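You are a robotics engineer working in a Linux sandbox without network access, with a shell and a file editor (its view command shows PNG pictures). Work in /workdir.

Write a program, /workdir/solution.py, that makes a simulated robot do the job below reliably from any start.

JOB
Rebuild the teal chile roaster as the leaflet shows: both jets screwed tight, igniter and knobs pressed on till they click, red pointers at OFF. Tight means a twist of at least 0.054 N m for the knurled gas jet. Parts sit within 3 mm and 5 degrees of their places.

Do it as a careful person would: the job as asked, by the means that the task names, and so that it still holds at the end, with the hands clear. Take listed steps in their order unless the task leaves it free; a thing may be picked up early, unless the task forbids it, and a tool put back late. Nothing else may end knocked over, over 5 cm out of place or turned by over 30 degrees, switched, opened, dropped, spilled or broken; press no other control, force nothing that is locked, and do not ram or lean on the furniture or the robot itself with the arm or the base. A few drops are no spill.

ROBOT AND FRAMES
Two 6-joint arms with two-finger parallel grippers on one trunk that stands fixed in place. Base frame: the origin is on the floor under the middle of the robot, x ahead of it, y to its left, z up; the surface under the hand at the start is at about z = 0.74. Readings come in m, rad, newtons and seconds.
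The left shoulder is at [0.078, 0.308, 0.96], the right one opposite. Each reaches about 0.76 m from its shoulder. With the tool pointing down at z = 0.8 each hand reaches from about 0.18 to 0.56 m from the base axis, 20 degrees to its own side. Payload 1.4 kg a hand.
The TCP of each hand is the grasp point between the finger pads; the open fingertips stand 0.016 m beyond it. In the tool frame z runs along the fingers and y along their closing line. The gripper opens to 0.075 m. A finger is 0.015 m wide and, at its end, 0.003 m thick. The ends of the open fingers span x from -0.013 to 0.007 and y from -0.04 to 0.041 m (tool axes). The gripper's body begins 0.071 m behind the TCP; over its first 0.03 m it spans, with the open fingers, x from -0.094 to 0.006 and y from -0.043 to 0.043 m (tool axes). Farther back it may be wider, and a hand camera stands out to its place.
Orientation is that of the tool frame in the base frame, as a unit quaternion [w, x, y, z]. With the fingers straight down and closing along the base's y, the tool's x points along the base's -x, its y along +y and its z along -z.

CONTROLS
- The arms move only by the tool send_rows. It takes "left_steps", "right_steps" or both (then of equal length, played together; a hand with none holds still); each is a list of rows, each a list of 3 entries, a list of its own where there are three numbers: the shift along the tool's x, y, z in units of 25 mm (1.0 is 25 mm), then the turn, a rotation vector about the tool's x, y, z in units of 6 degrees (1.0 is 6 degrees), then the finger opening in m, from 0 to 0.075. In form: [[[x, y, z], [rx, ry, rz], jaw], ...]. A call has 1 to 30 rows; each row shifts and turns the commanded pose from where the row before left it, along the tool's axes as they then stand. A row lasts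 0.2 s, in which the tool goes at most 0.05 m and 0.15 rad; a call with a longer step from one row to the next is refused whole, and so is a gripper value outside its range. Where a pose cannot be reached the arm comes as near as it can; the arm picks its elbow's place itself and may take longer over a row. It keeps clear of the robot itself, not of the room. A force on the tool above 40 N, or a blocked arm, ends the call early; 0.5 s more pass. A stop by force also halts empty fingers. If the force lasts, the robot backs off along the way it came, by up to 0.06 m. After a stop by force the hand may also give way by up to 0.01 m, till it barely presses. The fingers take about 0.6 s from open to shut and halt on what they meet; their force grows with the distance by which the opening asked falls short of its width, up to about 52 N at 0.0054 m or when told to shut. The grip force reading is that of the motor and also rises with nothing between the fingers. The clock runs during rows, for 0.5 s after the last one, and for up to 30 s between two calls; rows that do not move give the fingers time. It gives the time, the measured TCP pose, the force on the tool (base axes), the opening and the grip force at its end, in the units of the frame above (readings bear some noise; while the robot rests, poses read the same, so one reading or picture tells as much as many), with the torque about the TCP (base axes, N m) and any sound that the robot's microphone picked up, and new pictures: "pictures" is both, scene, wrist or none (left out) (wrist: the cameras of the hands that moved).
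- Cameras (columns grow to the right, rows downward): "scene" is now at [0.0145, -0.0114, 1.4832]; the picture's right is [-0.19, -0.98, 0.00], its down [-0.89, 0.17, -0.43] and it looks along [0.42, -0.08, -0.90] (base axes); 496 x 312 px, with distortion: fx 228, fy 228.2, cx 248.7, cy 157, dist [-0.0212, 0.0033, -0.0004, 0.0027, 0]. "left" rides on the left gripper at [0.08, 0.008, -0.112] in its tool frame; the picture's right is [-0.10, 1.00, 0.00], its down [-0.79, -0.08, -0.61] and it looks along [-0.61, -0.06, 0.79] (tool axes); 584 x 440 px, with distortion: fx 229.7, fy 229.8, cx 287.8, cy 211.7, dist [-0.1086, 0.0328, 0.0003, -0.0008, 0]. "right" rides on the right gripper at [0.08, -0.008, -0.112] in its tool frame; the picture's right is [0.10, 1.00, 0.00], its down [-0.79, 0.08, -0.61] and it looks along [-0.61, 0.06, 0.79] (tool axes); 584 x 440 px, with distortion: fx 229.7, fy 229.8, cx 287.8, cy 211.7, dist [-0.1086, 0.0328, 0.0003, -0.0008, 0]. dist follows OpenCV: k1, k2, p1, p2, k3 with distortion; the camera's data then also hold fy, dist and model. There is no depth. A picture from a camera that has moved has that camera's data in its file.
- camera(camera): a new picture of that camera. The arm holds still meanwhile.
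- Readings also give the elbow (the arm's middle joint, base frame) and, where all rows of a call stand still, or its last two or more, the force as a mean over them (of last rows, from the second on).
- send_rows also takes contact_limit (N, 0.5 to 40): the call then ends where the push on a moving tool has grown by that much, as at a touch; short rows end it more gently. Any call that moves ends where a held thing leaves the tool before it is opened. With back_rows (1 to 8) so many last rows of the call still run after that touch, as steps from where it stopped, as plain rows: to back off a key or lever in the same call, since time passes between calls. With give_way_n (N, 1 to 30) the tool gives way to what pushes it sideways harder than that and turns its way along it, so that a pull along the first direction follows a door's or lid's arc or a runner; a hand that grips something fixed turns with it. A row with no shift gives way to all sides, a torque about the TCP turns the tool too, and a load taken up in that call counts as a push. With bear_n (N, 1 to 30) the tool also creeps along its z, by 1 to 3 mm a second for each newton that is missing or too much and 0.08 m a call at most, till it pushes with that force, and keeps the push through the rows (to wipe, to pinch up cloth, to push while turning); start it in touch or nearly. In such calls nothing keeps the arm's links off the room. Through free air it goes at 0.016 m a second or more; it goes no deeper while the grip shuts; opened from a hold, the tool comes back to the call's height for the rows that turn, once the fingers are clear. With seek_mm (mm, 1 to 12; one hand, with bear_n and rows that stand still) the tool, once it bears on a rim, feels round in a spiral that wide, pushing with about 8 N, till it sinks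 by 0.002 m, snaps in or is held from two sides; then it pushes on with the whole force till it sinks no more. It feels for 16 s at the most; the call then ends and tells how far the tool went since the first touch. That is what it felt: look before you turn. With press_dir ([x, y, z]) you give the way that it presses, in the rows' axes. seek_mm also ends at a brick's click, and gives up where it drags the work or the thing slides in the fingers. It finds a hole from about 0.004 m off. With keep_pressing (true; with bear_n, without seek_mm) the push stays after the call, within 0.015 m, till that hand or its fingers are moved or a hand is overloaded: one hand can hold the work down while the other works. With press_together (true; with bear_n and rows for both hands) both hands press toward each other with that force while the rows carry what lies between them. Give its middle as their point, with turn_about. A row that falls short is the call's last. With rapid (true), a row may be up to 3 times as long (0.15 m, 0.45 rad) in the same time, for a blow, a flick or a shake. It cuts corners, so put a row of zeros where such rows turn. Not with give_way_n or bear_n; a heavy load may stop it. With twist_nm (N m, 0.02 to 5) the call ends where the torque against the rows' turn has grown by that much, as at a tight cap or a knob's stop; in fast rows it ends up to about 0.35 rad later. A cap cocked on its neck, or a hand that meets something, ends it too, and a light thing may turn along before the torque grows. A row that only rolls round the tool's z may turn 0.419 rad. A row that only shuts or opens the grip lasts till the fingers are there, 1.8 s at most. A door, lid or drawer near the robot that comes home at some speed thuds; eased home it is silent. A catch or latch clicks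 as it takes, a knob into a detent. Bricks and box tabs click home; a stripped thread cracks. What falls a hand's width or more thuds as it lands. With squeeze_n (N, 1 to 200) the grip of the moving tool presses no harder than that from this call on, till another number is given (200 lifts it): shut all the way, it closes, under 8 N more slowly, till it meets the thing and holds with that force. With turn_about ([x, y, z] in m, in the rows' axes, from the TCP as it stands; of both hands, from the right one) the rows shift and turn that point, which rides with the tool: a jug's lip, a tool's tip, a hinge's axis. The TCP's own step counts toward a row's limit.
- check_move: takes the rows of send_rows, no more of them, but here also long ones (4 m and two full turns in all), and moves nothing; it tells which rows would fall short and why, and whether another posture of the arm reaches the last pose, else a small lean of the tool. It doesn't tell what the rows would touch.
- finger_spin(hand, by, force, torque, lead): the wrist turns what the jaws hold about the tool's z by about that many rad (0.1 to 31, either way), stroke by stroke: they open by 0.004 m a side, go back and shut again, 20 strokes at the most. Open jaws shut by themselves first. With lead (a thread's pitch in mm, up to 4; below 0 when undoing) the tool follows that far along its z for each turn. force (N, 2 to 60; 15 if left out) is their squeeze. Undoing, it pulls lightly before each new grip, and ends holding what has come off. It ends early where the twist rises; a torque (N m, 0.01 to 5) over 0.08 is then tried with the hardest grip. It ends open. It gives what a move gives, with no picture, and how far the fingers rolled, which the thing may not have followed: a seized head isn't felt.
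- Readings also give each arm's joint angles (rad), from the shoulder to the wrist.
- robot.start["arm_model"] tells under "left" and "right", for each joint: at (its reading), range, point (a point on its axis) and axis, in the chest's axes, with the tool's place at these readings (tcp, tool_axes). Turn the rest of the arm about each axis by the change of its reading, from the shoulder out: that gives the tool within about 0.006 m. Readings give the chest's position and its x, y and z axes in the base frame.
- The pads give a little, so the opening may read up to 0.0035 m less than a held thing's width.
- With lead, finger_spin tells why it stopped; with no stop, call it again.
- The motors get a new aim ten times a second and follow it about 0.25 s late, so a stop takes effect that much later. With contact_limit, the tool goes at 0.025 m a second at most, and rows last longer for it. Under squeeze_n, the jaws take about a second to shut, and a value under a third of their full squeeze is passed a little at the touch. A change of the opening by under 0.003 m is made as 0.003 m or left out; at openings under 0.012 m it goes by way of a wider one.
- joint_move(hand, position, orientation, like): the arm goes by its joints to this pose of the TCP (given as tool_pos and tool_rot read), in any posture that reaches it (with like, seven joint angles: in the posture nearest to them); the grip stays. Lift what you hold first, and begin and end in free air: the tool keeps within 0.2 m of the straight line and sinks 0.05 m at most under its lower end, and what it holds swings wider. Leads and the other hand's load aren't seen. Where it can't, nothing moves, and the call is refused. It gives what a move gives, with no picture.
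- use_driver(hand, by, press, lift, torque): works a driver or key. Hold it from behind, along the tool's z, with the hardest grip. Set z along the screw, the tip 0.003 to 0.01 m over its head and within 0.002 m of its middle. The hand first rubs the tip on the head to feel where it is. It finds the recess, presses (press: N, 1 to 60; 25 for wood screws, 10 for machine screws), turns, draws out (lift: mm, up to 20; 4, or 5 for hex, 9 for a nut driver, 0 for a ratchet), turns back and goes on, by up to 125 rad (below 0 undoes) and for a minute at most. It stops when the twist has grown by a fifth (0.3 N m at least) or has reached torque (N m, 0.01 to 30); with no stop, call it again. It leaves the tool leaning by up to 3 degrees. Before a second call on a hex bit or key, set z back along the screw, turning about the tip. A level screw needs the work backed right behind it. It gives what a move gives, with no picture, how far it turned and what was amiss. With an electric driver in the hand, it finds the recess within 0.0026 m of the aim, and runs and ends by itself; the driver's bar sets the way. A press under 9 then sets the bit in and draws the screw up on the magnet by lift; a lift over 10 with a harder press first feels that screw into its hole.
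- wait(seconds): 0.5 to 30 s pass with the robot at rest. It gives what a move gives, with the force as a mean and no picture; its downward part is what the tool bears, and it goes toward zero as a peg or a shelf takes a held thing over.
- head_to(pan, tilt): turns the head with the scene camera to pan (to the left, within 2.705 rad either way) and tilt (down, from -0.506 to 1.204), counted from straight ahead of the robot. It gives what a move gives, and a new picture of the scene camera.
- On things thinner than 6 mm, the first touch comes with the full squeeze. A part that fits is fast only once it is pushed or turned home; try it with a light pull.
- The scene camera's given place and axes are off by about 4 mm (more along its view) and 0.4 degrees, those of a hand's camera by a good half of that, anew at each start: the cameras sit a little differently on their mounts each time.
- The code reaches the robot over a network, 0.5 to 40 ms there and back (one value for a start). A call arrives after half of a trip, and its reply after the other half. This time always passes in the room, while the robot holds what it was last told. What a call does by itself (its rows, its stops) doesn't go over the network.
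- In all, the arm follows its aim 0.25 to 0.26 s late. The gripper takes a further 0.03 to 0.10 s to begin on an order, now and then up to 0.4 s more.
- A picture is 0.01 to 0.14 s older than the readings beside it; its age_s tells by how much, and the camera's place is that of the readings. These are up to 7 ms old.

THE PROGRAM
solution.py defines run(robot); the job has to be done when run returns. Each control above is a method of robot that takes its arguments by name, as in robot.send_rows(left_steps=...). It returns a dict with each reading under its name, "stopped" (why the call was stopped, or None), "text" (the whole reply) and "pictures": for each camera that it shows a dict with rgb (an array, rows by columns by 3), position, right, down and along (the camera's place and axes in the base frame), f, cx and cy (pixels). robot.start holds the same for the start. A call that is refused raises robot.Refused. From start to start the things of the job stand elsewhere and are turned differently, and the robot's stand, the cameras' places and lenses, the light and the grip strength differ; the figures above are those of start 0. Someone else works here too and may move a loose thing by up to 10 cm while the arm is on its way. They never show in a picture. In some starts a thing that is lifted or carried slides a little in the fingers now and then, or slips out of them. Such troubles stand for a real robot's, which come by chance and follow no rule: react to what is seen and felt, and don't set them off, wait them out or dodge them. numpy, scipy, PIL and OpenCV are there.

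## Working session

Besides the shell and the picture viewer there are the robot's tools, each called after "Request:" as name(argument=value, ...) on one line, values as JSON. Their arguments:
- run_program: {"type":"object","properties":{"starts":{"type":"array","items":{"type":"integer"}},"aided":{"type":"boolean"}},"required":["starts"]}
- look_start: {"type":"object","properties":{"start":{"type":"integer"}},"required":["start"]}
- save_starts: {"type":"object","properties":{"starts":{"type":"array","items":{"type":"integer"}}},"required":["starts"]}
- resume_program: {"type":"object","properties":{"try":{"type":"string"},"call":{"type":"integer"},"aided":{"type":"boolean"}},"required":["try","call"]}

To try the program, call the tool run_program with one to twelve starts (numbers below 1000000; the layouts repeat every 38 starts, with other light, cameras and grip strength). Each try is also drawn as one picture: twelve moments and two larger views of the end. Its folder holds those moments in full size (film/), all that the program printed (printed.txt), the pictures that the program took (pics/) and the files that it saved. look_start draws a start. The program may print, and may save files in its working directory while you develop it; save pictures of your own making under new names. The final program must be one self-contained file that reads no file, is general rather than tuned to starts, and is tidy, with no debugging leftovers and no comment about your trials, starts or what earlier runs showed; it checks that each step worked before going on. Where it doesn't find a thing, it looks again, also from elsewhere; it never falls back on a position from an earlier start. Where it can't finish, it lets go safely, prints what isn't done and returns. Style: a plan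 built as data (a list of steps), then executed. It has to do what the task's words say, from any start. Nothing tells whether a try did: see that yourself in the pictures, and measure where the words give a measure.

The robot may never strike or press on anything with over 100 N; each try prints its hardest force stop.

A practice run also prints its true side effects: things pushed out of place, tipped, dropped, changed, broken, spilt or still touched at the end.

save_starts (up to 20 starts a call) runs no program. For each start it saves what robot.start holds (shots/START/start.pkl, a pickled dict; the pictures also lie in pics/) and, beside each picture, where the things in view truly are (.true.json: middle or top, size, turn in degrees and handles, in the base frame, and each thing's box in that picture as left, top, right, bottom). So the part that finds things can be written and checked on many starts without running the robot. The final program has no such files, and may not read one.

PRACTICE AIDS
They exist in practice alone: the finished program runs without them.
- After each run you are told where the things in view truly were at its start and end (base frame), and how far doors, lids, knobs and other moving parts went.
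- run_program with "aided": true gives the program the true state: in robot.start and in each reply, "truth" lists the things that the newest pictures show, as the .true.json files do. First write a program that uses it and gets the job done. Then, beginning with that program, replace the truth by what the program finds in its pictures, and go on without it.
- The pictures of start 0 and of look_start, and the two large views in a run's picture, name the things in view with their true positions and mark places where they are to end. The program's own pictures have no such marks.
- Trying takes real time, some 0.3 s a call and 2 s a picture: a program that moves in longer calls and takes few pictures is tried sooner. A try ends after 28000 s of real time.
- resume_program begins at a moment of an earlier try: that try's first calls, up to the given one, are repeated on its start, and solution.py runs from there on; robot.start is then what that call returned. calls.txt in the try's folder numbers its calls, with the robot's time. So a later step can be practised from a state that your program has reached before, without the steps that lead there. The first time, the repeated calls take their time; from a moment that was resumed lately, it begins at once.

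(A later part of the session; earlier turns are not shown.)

```bash
cd /workdir; cat src/84_skills.py
```

```text
# --------------------------------------------------------- moving the parts

# Where to try around a seat, in units of its play, along and across the camera's view.
HOPS = [(0, 0), (1.2, 0), (-1.2, 0), (0.6, 1), (-0.6, -1), (0.6, -1), (-0.6, 1),
        (0, 0), (2.4, 0), (-2.4, 0), (1.8, 1), (-1.8, -1), (1.8, -1), (-1.8, 1), (0, 2), (0, -2)]


def clear_height(grip, grasp, top):
    """By how much the fingers have to rise from a grasp to be clear of what they straddle."""
    return top + 9 - carry(grasp, hand_points(grip.opening)[0])[:, 2].min()


def top_of(kind, pose):
    return carry(pose, kind.surface)[:, 2].max()


def hover(bench, arm, grip, pose):
    """Bring the open hand to rest at a pose above a grasp, and take a picture."""
    arm.jaw = grip.opening
    bench.move(arm, pose)
    arm.settle(pose, tries=1)
    return bench.shoot(arm)


def reach_down(arm, grip, grasp, height):
    """Bring the open hand down to a grasp from that height."""
    back, above = grip.way_out(grasp, height)
    if norm((above - arm.pose)[:2, 3]) > 2:
        arm.settle(above, 1.5, 2, PADS[:3, 3])
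    arm.line(back, grasp)
    arm.settle(grasp, 0.8, 3, PADS[:3, 3])
    note("reached", twist(arm.pose, grasp))
    if arm.pose[2, 3] > grasp[2, 3] + 4:
        arm.failures.append(grasp)
        raise Trouble("something is in the fingers' way")


def close_on(arm, grip, grasp, height):
    """Go down to a grasp and take hold. Gives the pose of the still open hand."""
    reach_down(arm, grip, grasp, height)
    reached = arm.pose
    arm.grip(0, squeeze_n=grip.squeeze)
    note("gripped", arm.width, grip.width, twist(arm.pose, grasp))
    if not grip.fits(arm.width):
        arm.failures.append(grasp)
        raise Trouble("the fingers did not close on the part")
    return reached


def let_go(arm, grip, height):
    arm.relax()
    arm.grip(grip.opening)
    arm.load = None
    arm.line(*grip.way_out(arm.pose, height))


def by_handle(shot, pose):
    """The pose of the screen as its handle alone tells it, which is what counts for the fingers."""
    guess, shot.bodies = pose @ HANDLE_PLACE, shot.others(SCREEN.shape)
    places = grid(guess[:2, 3], 30, 2).reshape(-1, 3) + (0, 0, guess[2, 3])
    starts = HANDLE.guesses(shot, [at(0, 0, 0, yaw_of(guess) + turn) for turn in range(-12, 13, 4)], places, 1)
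    fit = max((fit_edges(shot, HANDLE, start, spread(4, 1.5, 1, 5), (8, 6, 4, 2, 2)) for start in (guess, *starts)),
              key=lambda fit: fit.score)
    note("handle", fit.score, twist(fit.pose, guess))
    if fit.score < 0.5:
        raise Trouble("the screen's handle can't be made out")
    return fit.pose @ inv(HANDLE_PLACE)


def approach(bench, arm, part, grip, grasp):
    """Measure a part anew from above a grasp on it. Gives the hand's pose for it and the height."""
    planned = part.pose @ grasp
    height = clear_height(grip, planned, top_of(part.kind, part.pose))
    shot = hover(bench, arm, grip, grip.way_out(planned, height)[-1])
    pose = bench.remeasure(arm, shot, part).pose
    if part.kind is SCREEN and part in bench.loose:
        pose = by_handle(shot, pose)
        part.pose = bench.rest(SCREEN, pose)[0]
    moved = twist(pose @ grasp, planned)
    if part not in bench.loose or norm(moved[:3]) > 12 or norm(moved[3:]) > 0.25:
        raise Trouble(f"the {part.kind.name} is not where it was")
    return pose @ grasp, height


def pick(bench, route):
    arm, part, grip = route.arm, route.part, route.grip
    grasp, height = approach(bench, arm, part, grip, route.grasp)
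    try:
        reached = close_on(arm, grip, grasp, height)
    except Trouble:
        part.doubt()
        part.misses += 1
        if part.misses > 1:
            bench.forget(part)
        raise
    bench.loose.remove(part)
    # The fingers square the part up between them, but not along their faces.
    offset = twist(inv(reached @ PADS) @ grasp @ PADS, np.eye(4)) * (1, 0, 1, 0, 1, 0)
    arm.load, arm.hold, arm.weight = part, grip, part.kind.weight
    arm.held = PADS @ nudge(np.eye(4), offset) @ inv(route.grasp @ PADS)
    arm.line(raised(arm.pose, part.kind.lift + 10))


def rake(bench, part):
    """Roll a lying part out into the open, with one fingertip behind it and the other ahead."""
    cost, arm, start, pull = plan_rake(bench, part)
    note("rake", cost, start, pull)
    if cost > 2 * HOPELESS:
        bench.forget(part)
        raise Trouble(f"no finger gets behind the {part.kind.name}")
    start, height = approach(bench, arm, part, RAKE, inv(part.pose) @ start)
    reach_down(arm, RAKE, start, height)
    arm.line(pull @ start, pace=4)
    arm.settle(pull @ start, tries=1)
    part.pose = pull @ part.pose
    arm.line(raised(arm.pose, height + 10))
    bench.remeasure(arm, bench.shoot(arm), part)


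def fetch(bench, step):
    """Take up the part for a step that is easiest to bring to its seat, or first set it free."""
    route = min((Route(bench, part, step) for part in bench.search(step.kind)),
                key=lambda route: route.cost)
    note("route", route.cost, route.arm.side, route.part.pose, route.part.pose @ route.grasp)
    if route.cramped and tilt_of(route.part.pose) > 80 and step.kind in (JET, IGNITER):
        rake(bench, route.part)
    elif route.cost < HOPELESS:
        pick(bench, route)
    else:
        bench.forget(route.part)
        raise Trouble(f"the {step.kind.name} lies where no hand can take it")


def slid_supports(arm, shot):
    """Of all ways in which the pads may hold a support, those where it is darker than what lies beside it."""
    plane = grid((20, 38), (42, 50), 3).reshape(-1, 3)[:, [0, 2, 1]]
    gaps = norm(plane[:, None] - SUPPORT.surface * (1, 0, 1)).min(1)
    spots, beside = plane[gaps < 8], plane[abs(gaps - 6.5) < 1.5][::2]
    within = (cores := SUPPORT.cores[BLACK] * (1, 0, 1))[norm(beside[:, None] - cores).argmin(1)]
    poses = np.array([[pivoted(arm.held, angle)] * len(spots) for angle in range(-110, 111, 5)])
    poses[..., :3, 3] += (PADS[:3, 3] - carry(poses[:, 0], spots)) * (1, 0, 1)
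    poses, darkness = poses.reshape(-1, 4, 4), shot.bands[..., BLACK]
    inner, outer = (shot.project(carry(arm.pose @ poses, points)) for points in (within, beside))
    contrast = np.clip(shot.sample(darkness, inner) - shot.sample(darkness, outer), -0.15, 0.15)
    seen = shot.sample(shot.unhidden, inner) * shot.sample(shot.unhidden, outer)
    ends = carry(poses, np.array([(0, 0, 0), (50, 0, 67)])).reshape(-1, 6)
    return list(poses[best_apart(ends, (seen * contrast).sum(1), 9, 40)])


def swings(arm, shot):
    """Poses in the tool frame to which a load that is held far from its middle may have swung or slid."""
    if arm.load.kind is SUPPORT:
        return [pivoted(arm.held, angle) for angle in range(-48, 49, 6)] + slid_supports(arm, shot)
    if arm.load.kind in (LARGE_RING, LARGE_COVER):
        axis = np.cross(arm.pose[2, :3], (arm.held - PADS)[:3, 3])
        return [pivoted(arm.held, angle, axis / norm(axis)) for angle in (-10, -5, 5, 10, 15, 20)]
    return []


def fit_load(arm, shot, model, slides, turns, reaches):
    """Fit the part in a hand to a picture. It may have moved between the pads by about so much."""
    def fit(held, start=None):
        lever = np.eye(6)
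        lever[:3, 3:] = np.cross(np.eye(3), (held - PADS)[:3, 3]).T
        lever = np.kron(np.eye(2), arm.pose[:3, :3]) @ lever * np.r_[slides, np.radians(turns)]
        return fit_edges(shot, model, arm.pose @ held, lever @ lever.T, reaches, start)

    def merit(fit):
        moved = twist(fit.pose, arm.pose @ before)
        return fit.score * min(1, fit.count / 35) - norm(moved[:3]) / 500 - norm(moved[3:]) / 12

    kind, before = arm.load.kind, arm.held
    best = best_nearby(lambda start: fit(before, start), arm.pose @ before)
    if best.score < 0.65 and (starts := swings(arm, shot)):
        swung = max(map(fit, starts), key=merit)
        best = swung if merit(swung) > max(merit(best) + 0.1, 0.46) else best
    note("load " + kind.name, shot, kind, best, twist(inv(arm.pose) @ best.pose, arm.held))
    if best.score > 0.4:
        arm.held = inv(arm.pose) @ best.pose
    if norm(twist(arm.held, before)[3:]) > 0.2:
        raise Trouble(f"the {kind.name} has turned in the fingers")


def watch_load(bench, arm, distance, *fitting):
    """Fit an arm's load to a picture that the other hand takes from the side. Gives the landmarks in it."""
    load = arm.pose @ arm.held
    face = load[:3, 1] if arm.load.kind is SUPPORT else np.array([0, 0.4, 0])
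    face = face * np.sign(face @ (0.3, arm.sign, 0))
    try:
        shot = bench.look(bench.other(arm), load[:3, 3], distance, face + (0.2, 0, -0.9))
    except Unseen:
        return []
    if shot.landmarks:
        fit_load(arm, shot, *fitting)
    return shot.landmarks


def measure_load(bench, arm):
    """Fit the part in the hand. Its own camera sees a support edge on, and little of the screen."""
    shot, kind = bench.shoot(arm), arm.load.kind
    if not arm.hold.fits(arm.width):
        raise Trouble(f"the {kind.name} is no longer in the hand")
    if kind is SUPPORT:
        shot.landmarks += watch_load(bench, arm, 240, kind, (3, 0.1, 3), (0.1, 3, 0.1), (6, 4, 3, 2, 2))
    else:
        fit_load(arm, shot, kind, (2, 0.7, 1.2), (1.5, 3, 2), (9, 6, 4, 3, 2, 2))
    if kind is SCREEN and (arm.pose @ arm.held - arm.pose)[1, 3] * arm.sign < -50:
        shot.landmarks += watch_load(bench, arm, 270, RIM, (1.5, 1.5, 2), (3, 3, 3), (12, 9, 6, 4, 3, 2, 2))
    return shot


def take_aim(bench, arm, pose, aside):
    """Bring the load to a pose, measuring it so far to the side of there. Gives a picture from there."""
    spot = min((pose @ at(0, y, 0) for y in (aside, -aside)), key=arm.strain)
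    bench.move(arm, spot)
    arm.settle(spot, tries=1)
    shot = measure_load(bench, arm)
    if aside:
        arm.settle(pose, tries=1)
        return bench.shoot(arm)
    return shot


def lower(arm, pose):
    """Shake the load down while it sinks, and lean on it a little. Gives the height where it stays."""
    def height():
        return (arm.pose @ arm.held - pose @ arm.held)[2, 3]

    for push, low in ((0, 2), (2.5, 0)):
        before = np.inf
        while low < height() < before - 1.5:
            before = height()
            arm.shake(arm.aim(raised(pose, max(0, before - 5)), (0, 0, -push)), 0.6)
        arm.weight = 0.0
    return height()


def seek(bench, arm, station):
    """Lower the load to a pose and, while it rests too high, to others around. Tells whether it went in."""
    def hand(height=0.0):
        return at(*shift, height) @ bench.roaster @ place @ inv(arm.held)

    kind, place, depths, shift = arm.load.kind, inv(bench.roaster) @ station, [], (0, 0)
    on_roaster = place[2, 3] > -20
    for hop in HOPS[:8] if kind.steady else HOPS:
        arm.weight = kind.weight
        if depths:
            arm.line(hand(kind.lift + 6))
        if hop == (0, 0) or depths[-1] > kind.rim + 5:
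            shift = (0, 0)
            shot = take_aim(bench, arm, hand(kind.lift + 8), kind.aside * on_roaster)
        if on_roaster and ROASTER not in shot.landmarks and not bench.surveyed:
            raise Unseen("the roaster is not where it was")
        ahead = (bench.roaster @ place - shot.pose)[:2, 3]
        shift = kind.play * np.array([ahead, ahead[::-1] * (-1, 1)]).T @ hop / norm(ahead)
        arm.settle(hand(kind.lift), 0.5, 4, arm.held[:3, 3])
        note("poised", bench, arm, place, shift)
        if kind is SCREEN:
            arm.settle(hand(), 0.5, 4, arm.held[:3, 3])    # nothing guides it, so it is steered all the way
            note("lowered", bench, arm, place, 0.0)
            return True
        depths.append(lower(arm, hand()))
        note("lowered", bench, arm, place, depths[-1])
        if depths[-1] < (max(0.55 * kind.rim, max(depths) - 0.7 * kind.rim) if on_roaster else 6):
            return True
    arm.failures.append(hand())
    return False


def set_down(bench, arm):
    part = arm.load
    part.pose = arm.pose @ arm.held
    let_go(arm, arm.hold, clear_height(arm.hold, arm.pose, top_of(part.kind, part.pose)))
    bench.loose.append(part)
    return part


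def pull_free(bench, arm):
    """Lift the load off what it rests on. If it is jammed there, let it go rather than drag things along."""
    start = arm.pose
    arm.line(raised(start, 35))
    arm.shake(arm.command)
    if (arm.pose - start)[2, 3] < 12:
        bench.forget(part := set_down(bench, arm))
        raise Trouble(f"the {part.kind.name} is jammed")


def put_back(bench):
    """Set the part in the hand down where it was taken."""
    seek(bench, bench.carrier, bench.carrier.load.pose)
    part = set_down(bench, bench.carrier)
    part.pose = bench.rest(part.kind, part.pose)[0]
    part.doubt()


def sits_right(step, pose, room):
    off, turn = (pose - step.seat)[:3, 3], wrap(yaw_of(inv(step.seat) @ pose), step.kind.symmetry)
    note("confirm", off, tilt_of(pose), turn)
    return (norm(off[:2]) < room and abs(off[2]) < max(3, 0.4 * step.kind.rim) and tilt_of(pose) < step.kind.lean
            and (abs(turn) < 4.2 or step.kind.symmetry == ROUND))


def confirm(bench, arm, step, part):
    """Look whether a part sits on its seat, if in doubt from more sides, and book it so."""
    # At first the part is asked to sit well inside the 3 mm, since this measure has its own error.
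    room = min(3.0, 2.2 + 0.25 * bench.rejected.count(step))
    if step.kind is SCREEN:
        with suppress(Trouble):
            part.pose = by_handle(bench.look(arm, (part.pose @ HANDLE_PLACE)[:3, 3], 150), part.pose)
    guess, poses = inv(bench.roaster) @ part.pose, []
    for directions in ((RIGHTWARD, LEFTWARD), (FORWARD, DOWNWARD)):
        if (pose := bench.inspect(arm, step.kind, guess, directions)) is not None:
            poses.append(pose)
            mean = nudge(pose, twist(poses[0], pose) / 2)
            part.pose = bench.roaster @ mean
            if sits_right(step, mean, room):
                bench.loose.remove(part)
                return bench.fitted.append(step)
    if not poses:
        bench.forget(part)
    part.doubt()
    bench.rejected.append(step)
    raise Trouble(f"the {step.kind.name} does not sit right")


def deliver(bench, step):
    """Bring the part in the hand to its seat, or to where a hand can take it better."""
    arm, part = bench.carrier, bench.carrier.load
    route = Route(bench, part, step)
    note("station", route.cost, route.final, route.station)
    if route.cost > 2 * HOPELESS:
        return put_back(bench)
    if not seek(bench, arm, route.station) and not part.kind.steady:
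        pull_free(bench, arm)
        if part.kind is JET or part.pose[2, 3] < ROASTER.level - 20:
            put_back(bench)
        raise Trouble(f"the {part.kind.name} does not go into its seat")
    set_down(bench, arm)
    if route.final:
        confirm(bench, arm, step, part)
    else:
        part.pose = bench.rest(part.kind, part.pose)[0]


# ----------------------------------------------------- fastening the parts

SWING = 109.0    # degrees that the wrist rolls to either side


def take_seated(bench, arm, grip, grasp, top):
    """Take hold of something on the roaster, by a grasp and below a top in the roaster's frame."""
    height = clear_height(grip, grasp, top)
    shot = hover(bench, arm, grip, raised(bench.roaster @ grasp, height))
    if ROASTER not in shot.landmarks and not bench.surveyed:
        raise Unseen("the roaster is not where it was")
    close_on(arm, grip, bench.roaster @ grasp, height)
    return height


def screw(bench, step):
    """Screw a jet down in strokes of the wrist, until it holds against three fresh grips running."""
    def grasp(yaw):
        point = carry(bench.roaster @ step.seat, (0, 0, max(0.5, 3 - turned / 360)))
        return pinch(point, arm.heading(point) + yaw)

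    def roll(start, angle):
        """Turn clockwise. Gives the twist in N m, as the motor and the joint's lag tell it."""
        arm.play([arm.aim(grasp(yaw)) for yaw in np.linspace(start, start - angle, angle // 8 + 2)[1:]])
        lag = (arm.command - arm.bias - arm.q)[5]
        return (arm.reply[arm.side + "_torque"][2] + lag * STIFFNESS[5] / 1000) / 2

    def regrip(yaw):
        """Open, roll back if the wrist is near its limit, and close again."""
        arm.relax()
        arm.grip(grip.opening)
        if yaw < 31 - SWING:
            arm.follow([arm.aim(grasp(back)) for back in np.linspace(yaw, SWING, 20)], 46)
            yaw = SWING
        arm.settle(grasp(yaw), 1.2, 2)
        arm.grip(0, squeeze_n=grip.squeeze)
        if not grip.fits(arm.width):
            raise Trouble("the fingers did not close on the jet")
        return yaw

    grip, turned, holds, last_hold = Grip(None, 13.7, 23, 30), 0, 0, 0
    arm = bench.nearer_arm(carry(bench.roaster, step.seat[:3, 3]))
    take_seated(bench, arm, grip, inv(bench.roaster) @ grasp(-20), top_of(JET, step.seat))
    arm.grip(grip.opening)
    idle, yaw = np.mean([roll(start, 20) for start in (-20, -40, -60)]), -80
    while holds < 3:
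        if turned > 1700:
            raise Trouble("the jet does not get tight")
        if yaw < 31 - SWING or (holds and last_hold == turned):
            yaw = regrip(yaw)
        angle = 31 if 45 < turned < 1000 and not holds else 8
        effort = roll(yaw, angle) - idle
        yaw, turned = yaw - angle, turned + angle
        if effort > 0.1:
            holds, last_hold = holds + 1, turned
        elif turned > last_hold + 32:
            holds = 0
        note("screw", turned, effort, idle, arm.width, twist(arm.pose, grasp(yaw)))
    let_go(arm, grip, 25)


def press(bench, step):
    """Push a part home, harder and harder until it clicks."""
    kind, relief, options = step.kind, bench.relief(without=step), []
    for arm, grip in itertools.product(bench.arms, kind.grips[-2:]):
        grasps = (bench.roaster @ step.seat @ kind.turns[:, None] @ grip.poses).reshape(-1, 4, 4)
        cost = hand_costs(arm, grasps, grip.opening, relief) + 15 * (grip is not kind.grips[-1])
        cost[cost < np.inf] += np.minimum(arm.strain(arm.overshoot(grasps[cost < np.inf], (0, 0, -28))), 100)
        options.append((cost.min(), arm, grip, grasps[cost.argmin()]))
    cost, arm, grip, grasp = min(options, key=lambda option: option[0])
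    note("press", cost, arm.side, grasp, grip.width)
    height = take_seated(bench, arm, grip, inv(bench.roaster) @ grasp, top_of(kind, step.seat))
    pose, clicks = arm.pose, arm.clicks
    for force in range(8, 37, 4):
        arm.follow([arm.aim(pose, (0, 0, -force))], 15)
        arm.shake(arm.command, np.interp(force, (16, 28), (0, 0.7)))
        note("push", force, twist(arm.pose, pose), arm.clicks - clicks)
        if arm.clicks > clicks:
            return let_go(arm, grip, height)
    arm.failures.append(grasp)
    raise Trouble(f"the {kind.name} does not click")


# ------------------------------------------------------ sliding the roaster

STRETCH = 12.0    # by so much the arm gives before the roaster follows


def drag(bench, arm, grip, shift):
    """Pull the roaster along the table, bearing some of its weight and building up the force that it takes."""
    goal, force, lift, bench.surveyed = frame(shift) @ arm.pose, 9.0, 6.0, False
    for _ in range(14):
        before = arm.pose
        left = (goal - before)[:3, 3] * (1, 1, 0)
        if left @ shift < 8 * norm(shift) or (before - goal)[2, 3] > 5:
            break
        way = left / norm(left)
        pose = frame(-way * max(0, norm(left) - 20)) @ goal
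        try:
            arm.follow([arm.aim(pose, way * force + (0, 0, lift))], 15)
        except Blocked:
            lift = min(lift + 2, 12)
        if not grip.fits(arm.width):
            raise Trouble("the roaster has slipped out of the fingers")
        bench.calibration.put(ROASTER, frame((arm.pose - before)[:3, 3]) @ bench.roaster, 6, 3)
        force = np.clip(force + 0.15 * (pose - arm.pose)[:3, 3] @ way, 0, 17)
    note("drag", arm.pose, twist(arm.pose, goal), force, lift, arm.width)


def towing_grasp(bench, arm, shift):
    """A grasp on the igniter's socket or the burner's collar. Pulled by the one that trails, the roaster veers."""
    across, options = wrap(yaw_of(bench.roaster), 180) - 90 * arm.sign, []
    for point, yaw, grip in (((*SOCKET, 1.5), -45 * arm.sign, Grip(None, 18.8, 33)),
                             ((42.6, 0, 0.5), across, Grip(None, 4.8, 19))):
        point = carry(bench.roaster, point)
        grasps, trails = pinches(point, [yaw], range(0, 50, 3)), point[0] > bench.roaster[0, 3]
        cost = (arm.strain(grasps) + arm.strain(raised(grasps, 20)) + 0.5 * tilt_of(grasps) + 50 * trails
                + np.minimum(arm.strain(at(shift - 25, 0, 0) @ grasps), 60)
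                + 30 * sum(norm(pose[:3, 3] - point) < 50 for pose in arm.failures))
        options.append((cost.min(), grip, grasps[cost.argmin()]))
    cost, grip, grasp = min(options, key=lambda option: option[0])
    if cost == np.inf:
        raise Trouble("the roaster is out of reach")
    return grip, grasp


def bring_roaster(bench):
    """Slide the roaster straight in, to where upright hands can work on it."""
    arm = bench.nearer_arm(bench.roaster[:3, 3])
    lane = carry(bench.roaster, (-32, 0, 0))[1]
    goal = 345 if abs(yaw_of(bench.roaster)) < 90 else 320
    for _ in range(10):
        if bench.roaster[0, 3] < goal + 18:
            return
        shift = max(-100, goal - bench.roaster[0, 3]) - STRETCH
        grip, grasp = towing_grasp(bench, arm, shift)
        take_seated(bench, arm, grip, inv(bench.roaster) @ grasp, 9)
        try:
            drag(bench, arm, grip, np.array([shift, np.clip(lane - grasp[1, 3], -10, 10), 0]))
        except Trouble:
            arm.failures.append(grasp)
            raise
        let_go(arm, grip, 35)
        if ROASTER not in bench.shoot(arm).landmarks:
            bench.survey_roaster(arm)
    raise Trouble("the roaster does not come within reach")
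```

```bash
cd /workdir; cat src/05_dev.py src/10_geometry.py src/20_arm.py src/30_solids.py src/40_vision.py
```

```text
def note(*a, **k):
    pass


import itertools
from contextlib import suppress
from dataclasses import dataclass
from functools import cache, cached_property

import cv2
import numpy as np
from scipy.linalg import block_diag
from scipy.spatial import ConvexHull
from scipy.spatial.transform import Rotation


class Trouble(Exception):
    """A step did not work out."""


class Unseen(Trouble):
    """A thing is out of view."""


class Blocked(Trouble):
    """An arm does not get where it is sent."""


# ---------------------------------------------------------------- geometry
# Lengths are in mm, poses are 4 x 4 matrices, and a twist is a shift and a
# rotation vector in base axes, taken about the pose's own origin.

def frame(p=(0, 0, 0), w=(0, 0, 0)):
    T = np.eye(4)
    T[:3, :3] = cv2.Rodrigues(np.array(w, float))[0]
    T[:3, 3] = p
    return T


def at(x, y, z, yaw=0.0):
    return frame((x, y, z), (0, 0, np.radians(yaw)))


def inv(T):
    return np.linalg.inv(T)


def carry(T, points):
    """Points as one pose, or each of many, carries them."""
    if T.ndim > 2:
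        return points @ T[..., :3, :3].swapaxes(-1, -2) + T[..., None, :3, 3]
    return np.asarray(points, float) @ T[:3, :3].T + T[:3, 3]


def twist(A, B):
    """The twist that takes pose B to pose A."""
    turn = Rotation.from_matrix(A[:3, :3] @ B[:3, :3].T).as_rotvec()
    return np.r_[A[:3, 3] - B[:3, 3], turn]


def nudge(T, d):
    out = frame(w=d[3:]) @ T
    out[..., :3, 3] = T[..., :3, 3] + d[:3]
    return out


def raised(T, height):
    return at(0, 0, height) @ T


def yaw_of(T):
    return np.degrees(np.arctan2(T[1, 0] - T[0, 1], T[0, 0] + T[1, 1]))


def tilt_of(T):
    return np.degrees(np.arccos(np.clip(abs(T[..., 2, 2]), 0, 1)))


def wrap(angle, period=360.0):
    return (angle + period / 2) % period - period / 2


def norm(v):
    return np.linalg.norm(v, axis=-1)


def hand_pose(p, yaw=0.0, lean=0.0):
    """Fingers down at p, turned by yaw, their tips leaning ahead."""
    return at(*p, yaw) @ frame(w=(0, -np.radians(lean), 0)) @ np.diag([-1.0, 1, -1, 1])


# -------------------------------------------------------------- kinematics

SHOULDER = {"left": np.array([60.0, 300, 960]), "right": np.array([60.0, -300, 960])}
LINKS = (0.0, 20.0, 264.0, 252.2, 73.9, 0.0)    # along x, before each joint
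AXES = np.eye(3)[[2, 1, 1, 1, 2, 0]]
FLANGE = frame((166.4, 0, -44), (0, np.pi / 2, 0))
LOW = np.array([-2.0, -3.0, 0.25, -1.29, -1.5, -2.05])
HIGH = np.array([2.0, 0.45, 2.7, 1.77, 1.5, 2.05])
STIFFNESS = np.array([80e3, 80e3, 80e3, 10e3, 10e3, 10e3])    # N mm / rad


def forward(side, q):
    """Tool pose and Jacobian at the joint angles q."""
    T = frame(SHOULDER[side])
    points, axes = [], []
    for link, axis, angle in zip(LINKS, AXES, q):
        T = T @ frame((link, 0, 0), axis * angle)
        points.append(T[:3, 3])
        axes.append(T[:3, :3] @ axis)
    T = T @ FLANGE
    return T, np.vstack([np.cross(axes, T[:3, 3] - points).T, np.transpose(axes)])


def inverse(side, T, least_bend=0.0):
    """Joint angles for one pose or many.

    A pose that would stretch the elbow beyond least_bend is drawn in toward
    the shoulder at the same height."""
    x, z = T[..., :3, 0], T[..., :3, 2]
    w = T[..., :3, 3] - FLANGE[0, 3] * z + FLANGE[2, 3] * x - SHOULDER[side]
    swing = np.arctan2(w[..., 1], w[..., 0])
    out = np.stack([np.cos(swing), np.sin(swing), 0 * swing], -1)
    down = np.arctan2(-z[..., 2], (z * out).sum(-1))
    aside = np.arcsin(np.clip(np.cross(out, z)[..., 2], -1, 1))
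    k = np.sin(down)[..., None] * out + np.cos(down)[..., None] * [0, 0, 1]
    roll = np.arctan2((x * np.cross(k, z)).sum(-1), -(x * k).sum(-1))
    a, b = LINKS[2:4]
    r = norm(w[..., :2]) - LINKS[1] - LINKS[4] * np.cos(down)
    h = w[..., 2] + LINKS[4] * np.sin(down)
    r = np.minimum(r, np.sqrt(np.maximum(a * a + b * b + 2 * a * b * np.cos(least_bend) - h * h, 1)))
    bend = np.arccos(np.clip((r * r + h * h - a * a - b * b) / (2 * a * b), -1, 1))
    lift = -np.arctan2(h, r) - np.arctan2(b * np.sin(bend), a + b * np.cos(bend))
    return np.stack([swing, lift, bend, down - lift - bend, aside, roll], -1)


def skeleton(side, T):
    """Points along the middle of an arm, from its elbow to its gripper, for one pose or many."""
    q = inverse(side, T)
    swing, slopes = q[..., :1], np.cumsum(q[..., 1:4], -1)
    out, drop = (np.cumsum(LINKS[2:5] * share(slopes), -1) for share in (np.cos, np.sin))
    joints = np.stack([(LINKS[1] + out) * np.cos(swing), (LINKS[1] + out) * np.sin(swing), -drop], -1)
    joints = np.concatenate([SHOULDER[side] + joints, carry(T, np.array([(-35, 0, -55)]))], -2)
    return np.concatenate(np.linspace(joints[..., :-1, :], joints[..., 1:, :], 5), -2)


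# ------------------------------------------------------------------ solids
# A shape is a list of tubes and convex hulls, and a body is a shape and its pose.
# Each solid gives its edges as rows of (point, tangent), points on its surface
# and in its core, its footprint, and the distance at which rays enter it.

def segment(a, b, step):
    a, b = np.array(a, float), np.array(b, float)
    count = max(1, round(norm(b - a) / step))
    share = (np.arange(count)[:, None] + 0.5) / count
    return np.hstack([a + share * (b - a), np.tile((b - a) / norm(b - a), (count, 1))])


def circle(centre, radius, step):
    count = max(8, round(2 * np.pi * radius / step))
    a = (np.arange(count) + 0.5) * 2 * np.pi / count
    c, s, zero = np.cos(a), np.sin(a), 0 * a
    return np.hstack([centre + radius * np.c_[c, s, zero], np.c_[-s, c, zero]])


def outline(corners, step):
    return np.vstack([segment(a, b, step) for a, b in zip(corners, np.roll(corners, -1, 0))])


def carry_edges(T, edges):
    return np.hstack([carry(T, edges[:, :3]), edges[:, 3:6] @ T[:3, :3].T, edges[:, 6:]])


def shadow(points):
    return points[ConvexHull(points[:, :2]).vertices]


class Tube:
    def __init__(self, colour, outer, z0, z1, inner=0.0, pose=np.eye(4)):
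        self.colour, self.outer, self.inner = colour, outer, inner
        self.z0, self.z1, self.pose, self.back = z0, z1, pose, inv(pose)

    def rims(self, step):
        return [circle((0, 0, z), r, step) for r in (self.outer, self.inner) if r
                for z in (self.z0, self.z1)]

    def points(self, step):
        return carry(self.pose, np.vstack(self.rims(step))[:, :3])

    def core(self):
        radius = (self.outer + self.inner) / 2
        heights = np.interp([0.25, 0.5, 0.75], (0, 1), (self.z0, self.z1))
        return carry(self.pose, np.vstack([circle((0, 0, z), radius, 10) for z in heights])[:, :3])

    def footprint(self, pose):
        """The outline from above, and that of the hole if there is one."""
        rims = [carry(pose @ self.pose, rim[:, :3]) for rim in self.rims(3)]
        return [shadow(np.vstack(rims[:2]))] + rims[3:]

    def edges(self, eye, step):
        eye = carry(self.back, eye)
        edges = self.rims(step)
        if norm(eye[:2]) > self.outer:
            half = np.arccos(self.outer / norm(eye[:2]))
            for a in np.arctan2(eye[1], eye[0]) + np.array([half, -half]):
                x, y = self.outer * np.cos(a), self.outer * np.sin(a)
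                edges.append(segment((x, y, self.z0), (x, y, self.z1), step))
        return carry_edges(self.pose, np.vstack(edges))

    def entry(self, eye, rays):
        o, d = carry(self.back, eye), rays @ self.back[:3, :3].T + 1e-9
        a, b = (d[:, :2] ** 2).sum(1), d[:, :2] @ o[:2]

        def within(radius):
            half = np.sqrt(np.maximum(b * b - a * (o[:2] @ o[:2] - radius ** 2), 0))
            return (-b - half) / a, (-b + half) / a

        t0, t1 = (self.z0 - o[2]) / d[:, 2], (self.z1 - o[2]) / d[:, 2]
        enter, leave = within(self.outer)
        enter = np.maximum(enter, np.minimum(t0, t1))
        leave = np.minimum(leave, np.maximum(t0, t1))
        bore_in, bore_out = within(self.inner)
        enter = np.where((enter > bore_in) & (enter < bore_out), bore_out, enter)
        return np.where((enter < leave) & (enter > 0), enter, np.inf)


class Hull:
    def __init__(self, colour, corners):
        self.colour = colour
        hull = ConvexHull(corners)
        self.planes = np.unique(hull.equations.round(6), axis=0)
        self.creases = [hull.points[np.delete(face, k)]
                        for i, face in enumerate(hull.simplices)
                        for k, j in enumerate(hull.neighbors[i])
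                        if i < j and hull.equations[i, :3] @ hull.equations[j, :3] < 0.999]
        self.corners = hull.points[hull.vertices]

    def points(self, step):
        lines = [segment(a, b, step)[:, :3] for a, b in itertools.combinations(self.corners, 2)
                 if (self.planes @ np.r_[(a + b) / 2, 1]).max() > -0.01]
        points = np.vstack([self.corners, *lines])
        _, kept = np.unique((points / step).round(), axis=0, return_index=True)
        return np.vstack([self.corners, points[kept]])

    def core(self):
        middle = self.corners.mean(0)
        points = self.points(np.ptp(self.corners, axis=0).max() / 4) - middle
        return np.vstack([middle + 0.4 * points[::2], middle + 0.85 * points])

    def footprint(self, pose):
        return [shadow(carry(pose, self.corners))]

    def edges(self, eye, step):
        return np.vstack([segment(a, b, step) for a, b in self.creases])

    def entry(self, eye, rays):
        rate = rays @ self.planes[:, :3].T + 1e-12
        t = -(self.planes[:, :3] @ eye + self.planes[:, 3]) / rate
        enter = np.where(rate < 0, t, -np.inf).max(1)
        leave = np.where(rate > 0, t, np.inf).min(1)
        return np.where((enter < leave) & (enter > 0), enter, np.inf)


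def box(colour, xs, ys, zs, pose=np.eye(4)):
    return Hull(colour, carry(pose, list(itertools.product(xs, ys, zs))))


def cone(colour, *rims):
    """A solid between circles around the z axis, each given by its radius and height."""
    return Hull(colour, np.vstack([circle((0, 0, z), r, r / 2)[:, :3] for r, z in rims]))


ALONG_X = frame(w=(0, np.pi / 2, 0))    # the pose of a tube that lies along x


def points_on(shape, step):
    return np.vstack([solid.points(step) for solid in shape])


def cast(bodies, eye, rays):
    """Distance and colour of what each ray meets first among these bodies."""
    depth, colour = np.full(len(rays), np.inf), np.full(len(rays), NOTHING)
    for shape, pose in bodies:
        origin, local = carry(inv(pose), eye), rays @ pose[:3, :3]
        for solid in shape:
            t = solid.entry(origin, local)
            colour[t < depth] = solid.colour
            depth = np.minimum(depth, t)
    return depth, colour


def paint(image, outlines, value, corner, step=1.0):
    """Fill a footprint in an image whose rows run along x and columns along y."""
    cells = [((points[:, :2] - corner) / step * 16)[:, ::-1].round().astype(np.int32)
             for points in outlines]
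    return cv2.fillPoly(image, cells, value, shift=4)


TABLE = 740.0


class Relief:
    """The height of everything known, on a grid of one mm."""

    CORNER, SIZE = np.array([0, -800]), np.array([1000, 1600])

    def __init__(self, bodies):
        self.maps = {0: np.full(self.SIZE, TABLE, np.float32)}
        layers = [(carry(pose, solid.points(30))[:, 2].max(), solid.footprint(pose))
                  for shape, pose in bodies for solid in shape]
        for top, outlines in sorted(layers, key=lambda layer: layer[0]):
            paint(self.maps[0], outlines, max(TABLE, top), self.CORNER)

    def height(self, points, margin=0):
        """The greatest height within a margin around each point."""
        if margin not in self.maps:
            kernel = cv2.getStructuringElement(cv2.MORPH_ELLIPSE if margin < 10 else cv2.MORPH_RECT,
                                               (2 * margin + 1,) * 2)
            self.maps[margin] = cv2.dilate(self.maps[0], kernel)
        cells = np.clip(points[..., :2] - self.CORNER + 0.5, 0, self.SIZE - 1).astype(int)
        return self.maps[margin][cells[..., 0], cells[..., 1]]

    def clearance(self, poses, points, margin):
        """By how much the points stay above everything, at one pose or at each of many."""
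        points = carry(poses, points)
        return (points[..., 2] - self.height(points, margin)).min(-1)


# ------------------------------------------------------------------ vision

# Colours of solids. Where two meet, the edge is told by the first of them.
RED, BRASS, WHITE, BLACK, METAL, TEAL, WOOD, FINGER, NOTHING = range(9)
TABLE_GREEN = np.array([106, 128, 110], np.float32)


def ramp(x, low, high):
    return np.clip((x - low) / (high - low), 0, 1)


def camera_pose(picture):
    T = frame(1000 * np.array(picture["position"]))
    axes = np.transpose([picture["right"], picture["down"], picture["along"]])
    T[:3, :3] = Rotation.from_matrix(axes).as_matrix()
    return T


class Shot:
    """A picture, its camera's pose, and the known bodies that may hide things in it."""

    def __init__(self, picture, pose, bodies=()):
        self.rgb, self.pose, self.bodies = picture["rgb"], pose, list(bodies)
        self.focal = np.array([picture["f"], picture.get("fy", picture["f"])])
        self.centre = np.array([picture["cx"], picture["cy"]])
        self.dist = np.array(picture.get("dist", np.zeros(5)), float)
        self.bands, self.likeness = colour_maps(self.rgb)
        self.landmarks = []    # those that were made out in it

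    @property
    def eye(self):
        return self.pose[:3, 3]

    def project(self, points):
        Y = (np.asarray(points, float) - self.eye) @ self.pose[:3, :3]
        depth = np.maximum(Y[..., 2], 0.3 * norm(Y))
        x, y = Y[..., 0] / depth, Y[..., 1] / depth
        r2 = x * x + y * y
        k1, k2, p1, p2, k3 = self.dist
        gain = 1 + r2 * (k1 + r2 * (k2 + r2 * k3))
        u = x * gain + 2 * p1 * x * y + p2 * (r2 + 2 * x * x)
        v = y * gain + 2 * p2 * x * y + p1 * (r2 + 2 * y * y)
        return np.stack([u, v], -1) * self.focal + self.centre

    def rays(self, pixels):
        flat = ((np.asarray(pixels, float) - self.centre) / self.focal).reshape(-1, 1, 2)
        flat = cv2.undistortPoints(flat, np.eye(3), self.dist)[:, 0]
        rays = np.c_[flat, np.ones(len(flat))] @ self.pose[:3, :3].T
        return rays / norm(rays)[:, None]

    def inside(self, pixels, border=3):
        size = np.array(self.rgb.shape[1::-1])
        return ((pixels >= border) & (pixels < size - border)).all(-1)

    def sample(self, image, pixels):
        """Values of an image at a two-dimensional array of pixel positions."""
        return np.concatenate([cv2.remap(image, np.float32(pixels[k:k + 30000]), None, cv2.INTER_LINEAR,
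                                         borderMode=cv2.BORDER_REPLICATE)
                               for k in range(0, len(pixels), 30000)])

    def others(self, shape):
        return [body for body in self.bodies if body[0][0] is not shape[0]]

    def sees(self, points, shape, pose=None, slack=1.0):
        """Which points on a shape lie in the picture, unhidden. Given its pose, it hides some itself."""
        bodies = self.others(shape) + ([] if pose is None else [(shape, pose)])
        rays = points - self.eye
        depth, _ = cast(bodies, self.eye, rays / norm(rays)[:, None])
        return self.inside(self.project(points)) & (depth > norm(rays) - slack)

    @cached_property
    def unhidden(self):
        """An image that is 1 where the hands are out of the way."""
        pixels = np.mgrid[2:self.rgb.shape[1]:4, 2:self.rgb.shape[0]:4].T
        _, colour = cast([body for body in self.bodies if body[0][0].colour == FINGER], self.eye, self.rays(pixels))
        free = cv2.erode(np.float32(colour != FINGER).reshape(pixels.shape[:2]), np.ones((3, 3)))
        return cv2.resize(free, self.rgb.shape[1::-1])

    def blank(self, bodies):
        """Take the colours of known bodies out, so that nothing else is found in them."""
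        for shape, pose in bodies:
            for solid in shape:
                rim = cv2.convexHull(np.int32(self.project(carry(pose, solid.points(10))).round()))
                cv2.fillConvexPoly(self.likeness[solid.colour], rim, 0)
                cv2.polylines(self.likeness[solid.colour], [rim], True, 0, 4)

    def likeness_at(self, colour, points):
        """How like a colour a two-dimensional array of points looks, and which are in view."""
        pixels = self.project(points)
        seen = self.sample(self.unhidden, pixels) * self.inside(pixels)
        return self.sample(self.likeness[colour], pixels) * seen, seen


def colour_maps(rgb):
    """For each colour, a band in which it stands out and each pixel's likeness to it."""
    rgb = cv2.GaussianBlur(rgb.astype(np.float32), (0, 0), 0.7)
    r, g, b = cv2.split(rgb)
    table = rgb[(g > 1.1 * r) & (g < 1.5 * r) & (g > 1.02 * b)]
    r, g, b = cv2.split(rgb * TABLE_GREEN / np.median([*table[::20], *[TABLE_GREEN] * 50], 0))
    level = (r + g + b) / 3 + 12
    red, yellow = (r - g) / level, (r + 0.5 * g - 1.5 * b) / (1.5 * level)
    teal, light, pale = (g + b - 2 * r) / (2 * level), np.log(level / 127), np.log((b + 12) / 122)
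    tint = np.hypot(2 * red, yellow)
    bands = {RED: red / 2, BRASS: yellow, WHITE: pale, BLACK: -light, METAL: -tint,
             TEAL: teal, WOOD: red}
    grey = ramp(red, -0.125, -0.07) * ramp(tint, 0.42, 0.28)
    likeness = {RED: ramp(red, 0.3, 0.6), BRASS: ramp(yellow, 0.52, 0.68),
                WHITE: grey * ramp(tint, 0.33, 0.22) * ramp(light, -0.5, -0.1),
                BLACK: grey * ramp(light, -0.3, -0.6),
                METAL: grey * ramp(light, -0.9, -0.5), TEAL: ramp(teal, 0.35, 0.55),
                WOOD: ramp(red, 0.03, 0.12)}
    return np.dstack([bands[colour] for colour in range(FINGER)]), likeness


def edge_normals(shot, edges):
    """Pixel positions of edge points, and unit vectors toward the edges' left."""
    pixels = shot.project(edges[:, :3])
    along = shot.project(edges[:, :3] + 0.1 * edges[:, 3:6]) - pixels
    along /= norm(along)[:, None] + 1e-12
    return pixels, np.c_[along[:, 1], -along[:, 0]]


def edge_profiles(shot, image, pixels, normals, reach):
    """The image across each edge point, in half pixels, smoothed along the edge."""
    steps = np.arange(-reach - 2, reach + 2.01, 0.5)
    across = pixels[:, None] + steps[:, None] * normals[:, None]
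    along = 0.8 * np.c_[-normals[:, 1], normals[:, 0]][:, None]
    return sum(shot.sample(image, across + k * along) for k in (-1, 0, 1)) / 3


def best_peaks(response, reach):
    """Offset in pixels and weight of the best peak near the middle of each row."""
    steps = 0.5 * (np.arange(response.shape[1]) - (response.shape[1] - 1) / 2)
    middle = response[:, 1:-1]
    peaks = (middle >= response[:, :-2]) & (middle > response[:, 2:])
    merit = np.where(peaks, middle * np.exp(-(steps[1:-1] / reach) ** 2), 0)
    rows, best = np.arange(len(response)), merit.argmax(1) + 1
    before, peak, after = (response[rows, best + k] for k in (-1, 0, 1))
    found = merit.max(1) > 0
    offset = steps[best] + 0.25 * (before - after) / np.minimum(before - 2 * peak + after, -1e-9)
    return np.where(found, offset, 0), np.where(found, ramp(peak, 0, 0.15) ** 2, 0)


@dataclass
class Fit:
    pose: np.ndarray
    score: float           # the share of the model's edges that were found in place
    count: int             # how many of its edge points were in view
    information: np.ndarray


def fit_edges(shot, model, guess, spread, reaches, start=None):
    """Move a model from a guess, or from another start, until its edges lie on the picture's.

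    spread is the covariance of the guess, and reaches are the distances in
    pixels over which edges are looked for, round by round. Blur may swell or
    shrink the whole outline a little, which is fitted along with the pose."""
    pose, prior = guess if start is None else start, block_diag(inv(spread), model.swell ** -2)
    for reach in reaches:
        try:
            points, pixels, normals, offset, weight = model.measure(shot, pose, reach)
        except Unseen:
            return Fit(guess, 0.0, 0, 0 * spread)
        shifts = np.stack([((shot.project(points + 0.1 * e) - pixels) * normals).sum(1) / 0.1
                           for e in np.eye(3)], 1)
        J = np.c_[shifts, np.cross(points - pose[:3, 3], shifts), np.ones(len(points))]
        step, pull = np.zeros(7), prior @ np.r_[twist(pose, guess), 0]
        for k in range(6):
            scale = max(0.6, 0.6 * reach * 0.7 ** k)
            robust = weight / (1 + ((offset - J @ step) / scale) ** 2) ** 2
            information = J.T @ (J * robust[:, None])
            step = np.linalg.solve(information + prior, J.T @ (robust * offset) - pull)
        pose = nudge(pose, step[:6])
    score = weight[abs(offset - J @ step) < 1].sum() / max(20, len(weight))
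    information -= np.outer(information[6], information[6]) / (information + prior)[6, 6]
    return Fit(pose, score, len(weight), information[:6, :6])


def spread(shift, height, tilt, turn):
    """Covariance of a pose from its deviations in mm and degrees."""
    return np.diag(np.r_[shift, shift, height, np.radians([tilt, tilt, turn])] ** 2)


def grid(centre, reach, step):
    """Points at height zero, in rows along x and columns along y."""
    xs, ys = (np.arange(-r, r + 1e-6, s) for r, s in np.broadcast(np.broadcast_to(reach, 2), step))
    return np.dstack(np.meshgrid(centre[0] + xs, centre[1] + ys, 0.0, indexing="ij"))


def best_apart(places, scores, apart, count):
    """Indices of the best scores whose places lie apart from each other."""
    scores, chosen = scores.copy(), []
    while len(chosen) < count and scores.max(initial=-np.inf) > -np.inf:
        chosen.append(scores.argmax())
        scores[norm(places - places[chosen[-1]]) < apart] = -np.inf
    return chosen
```

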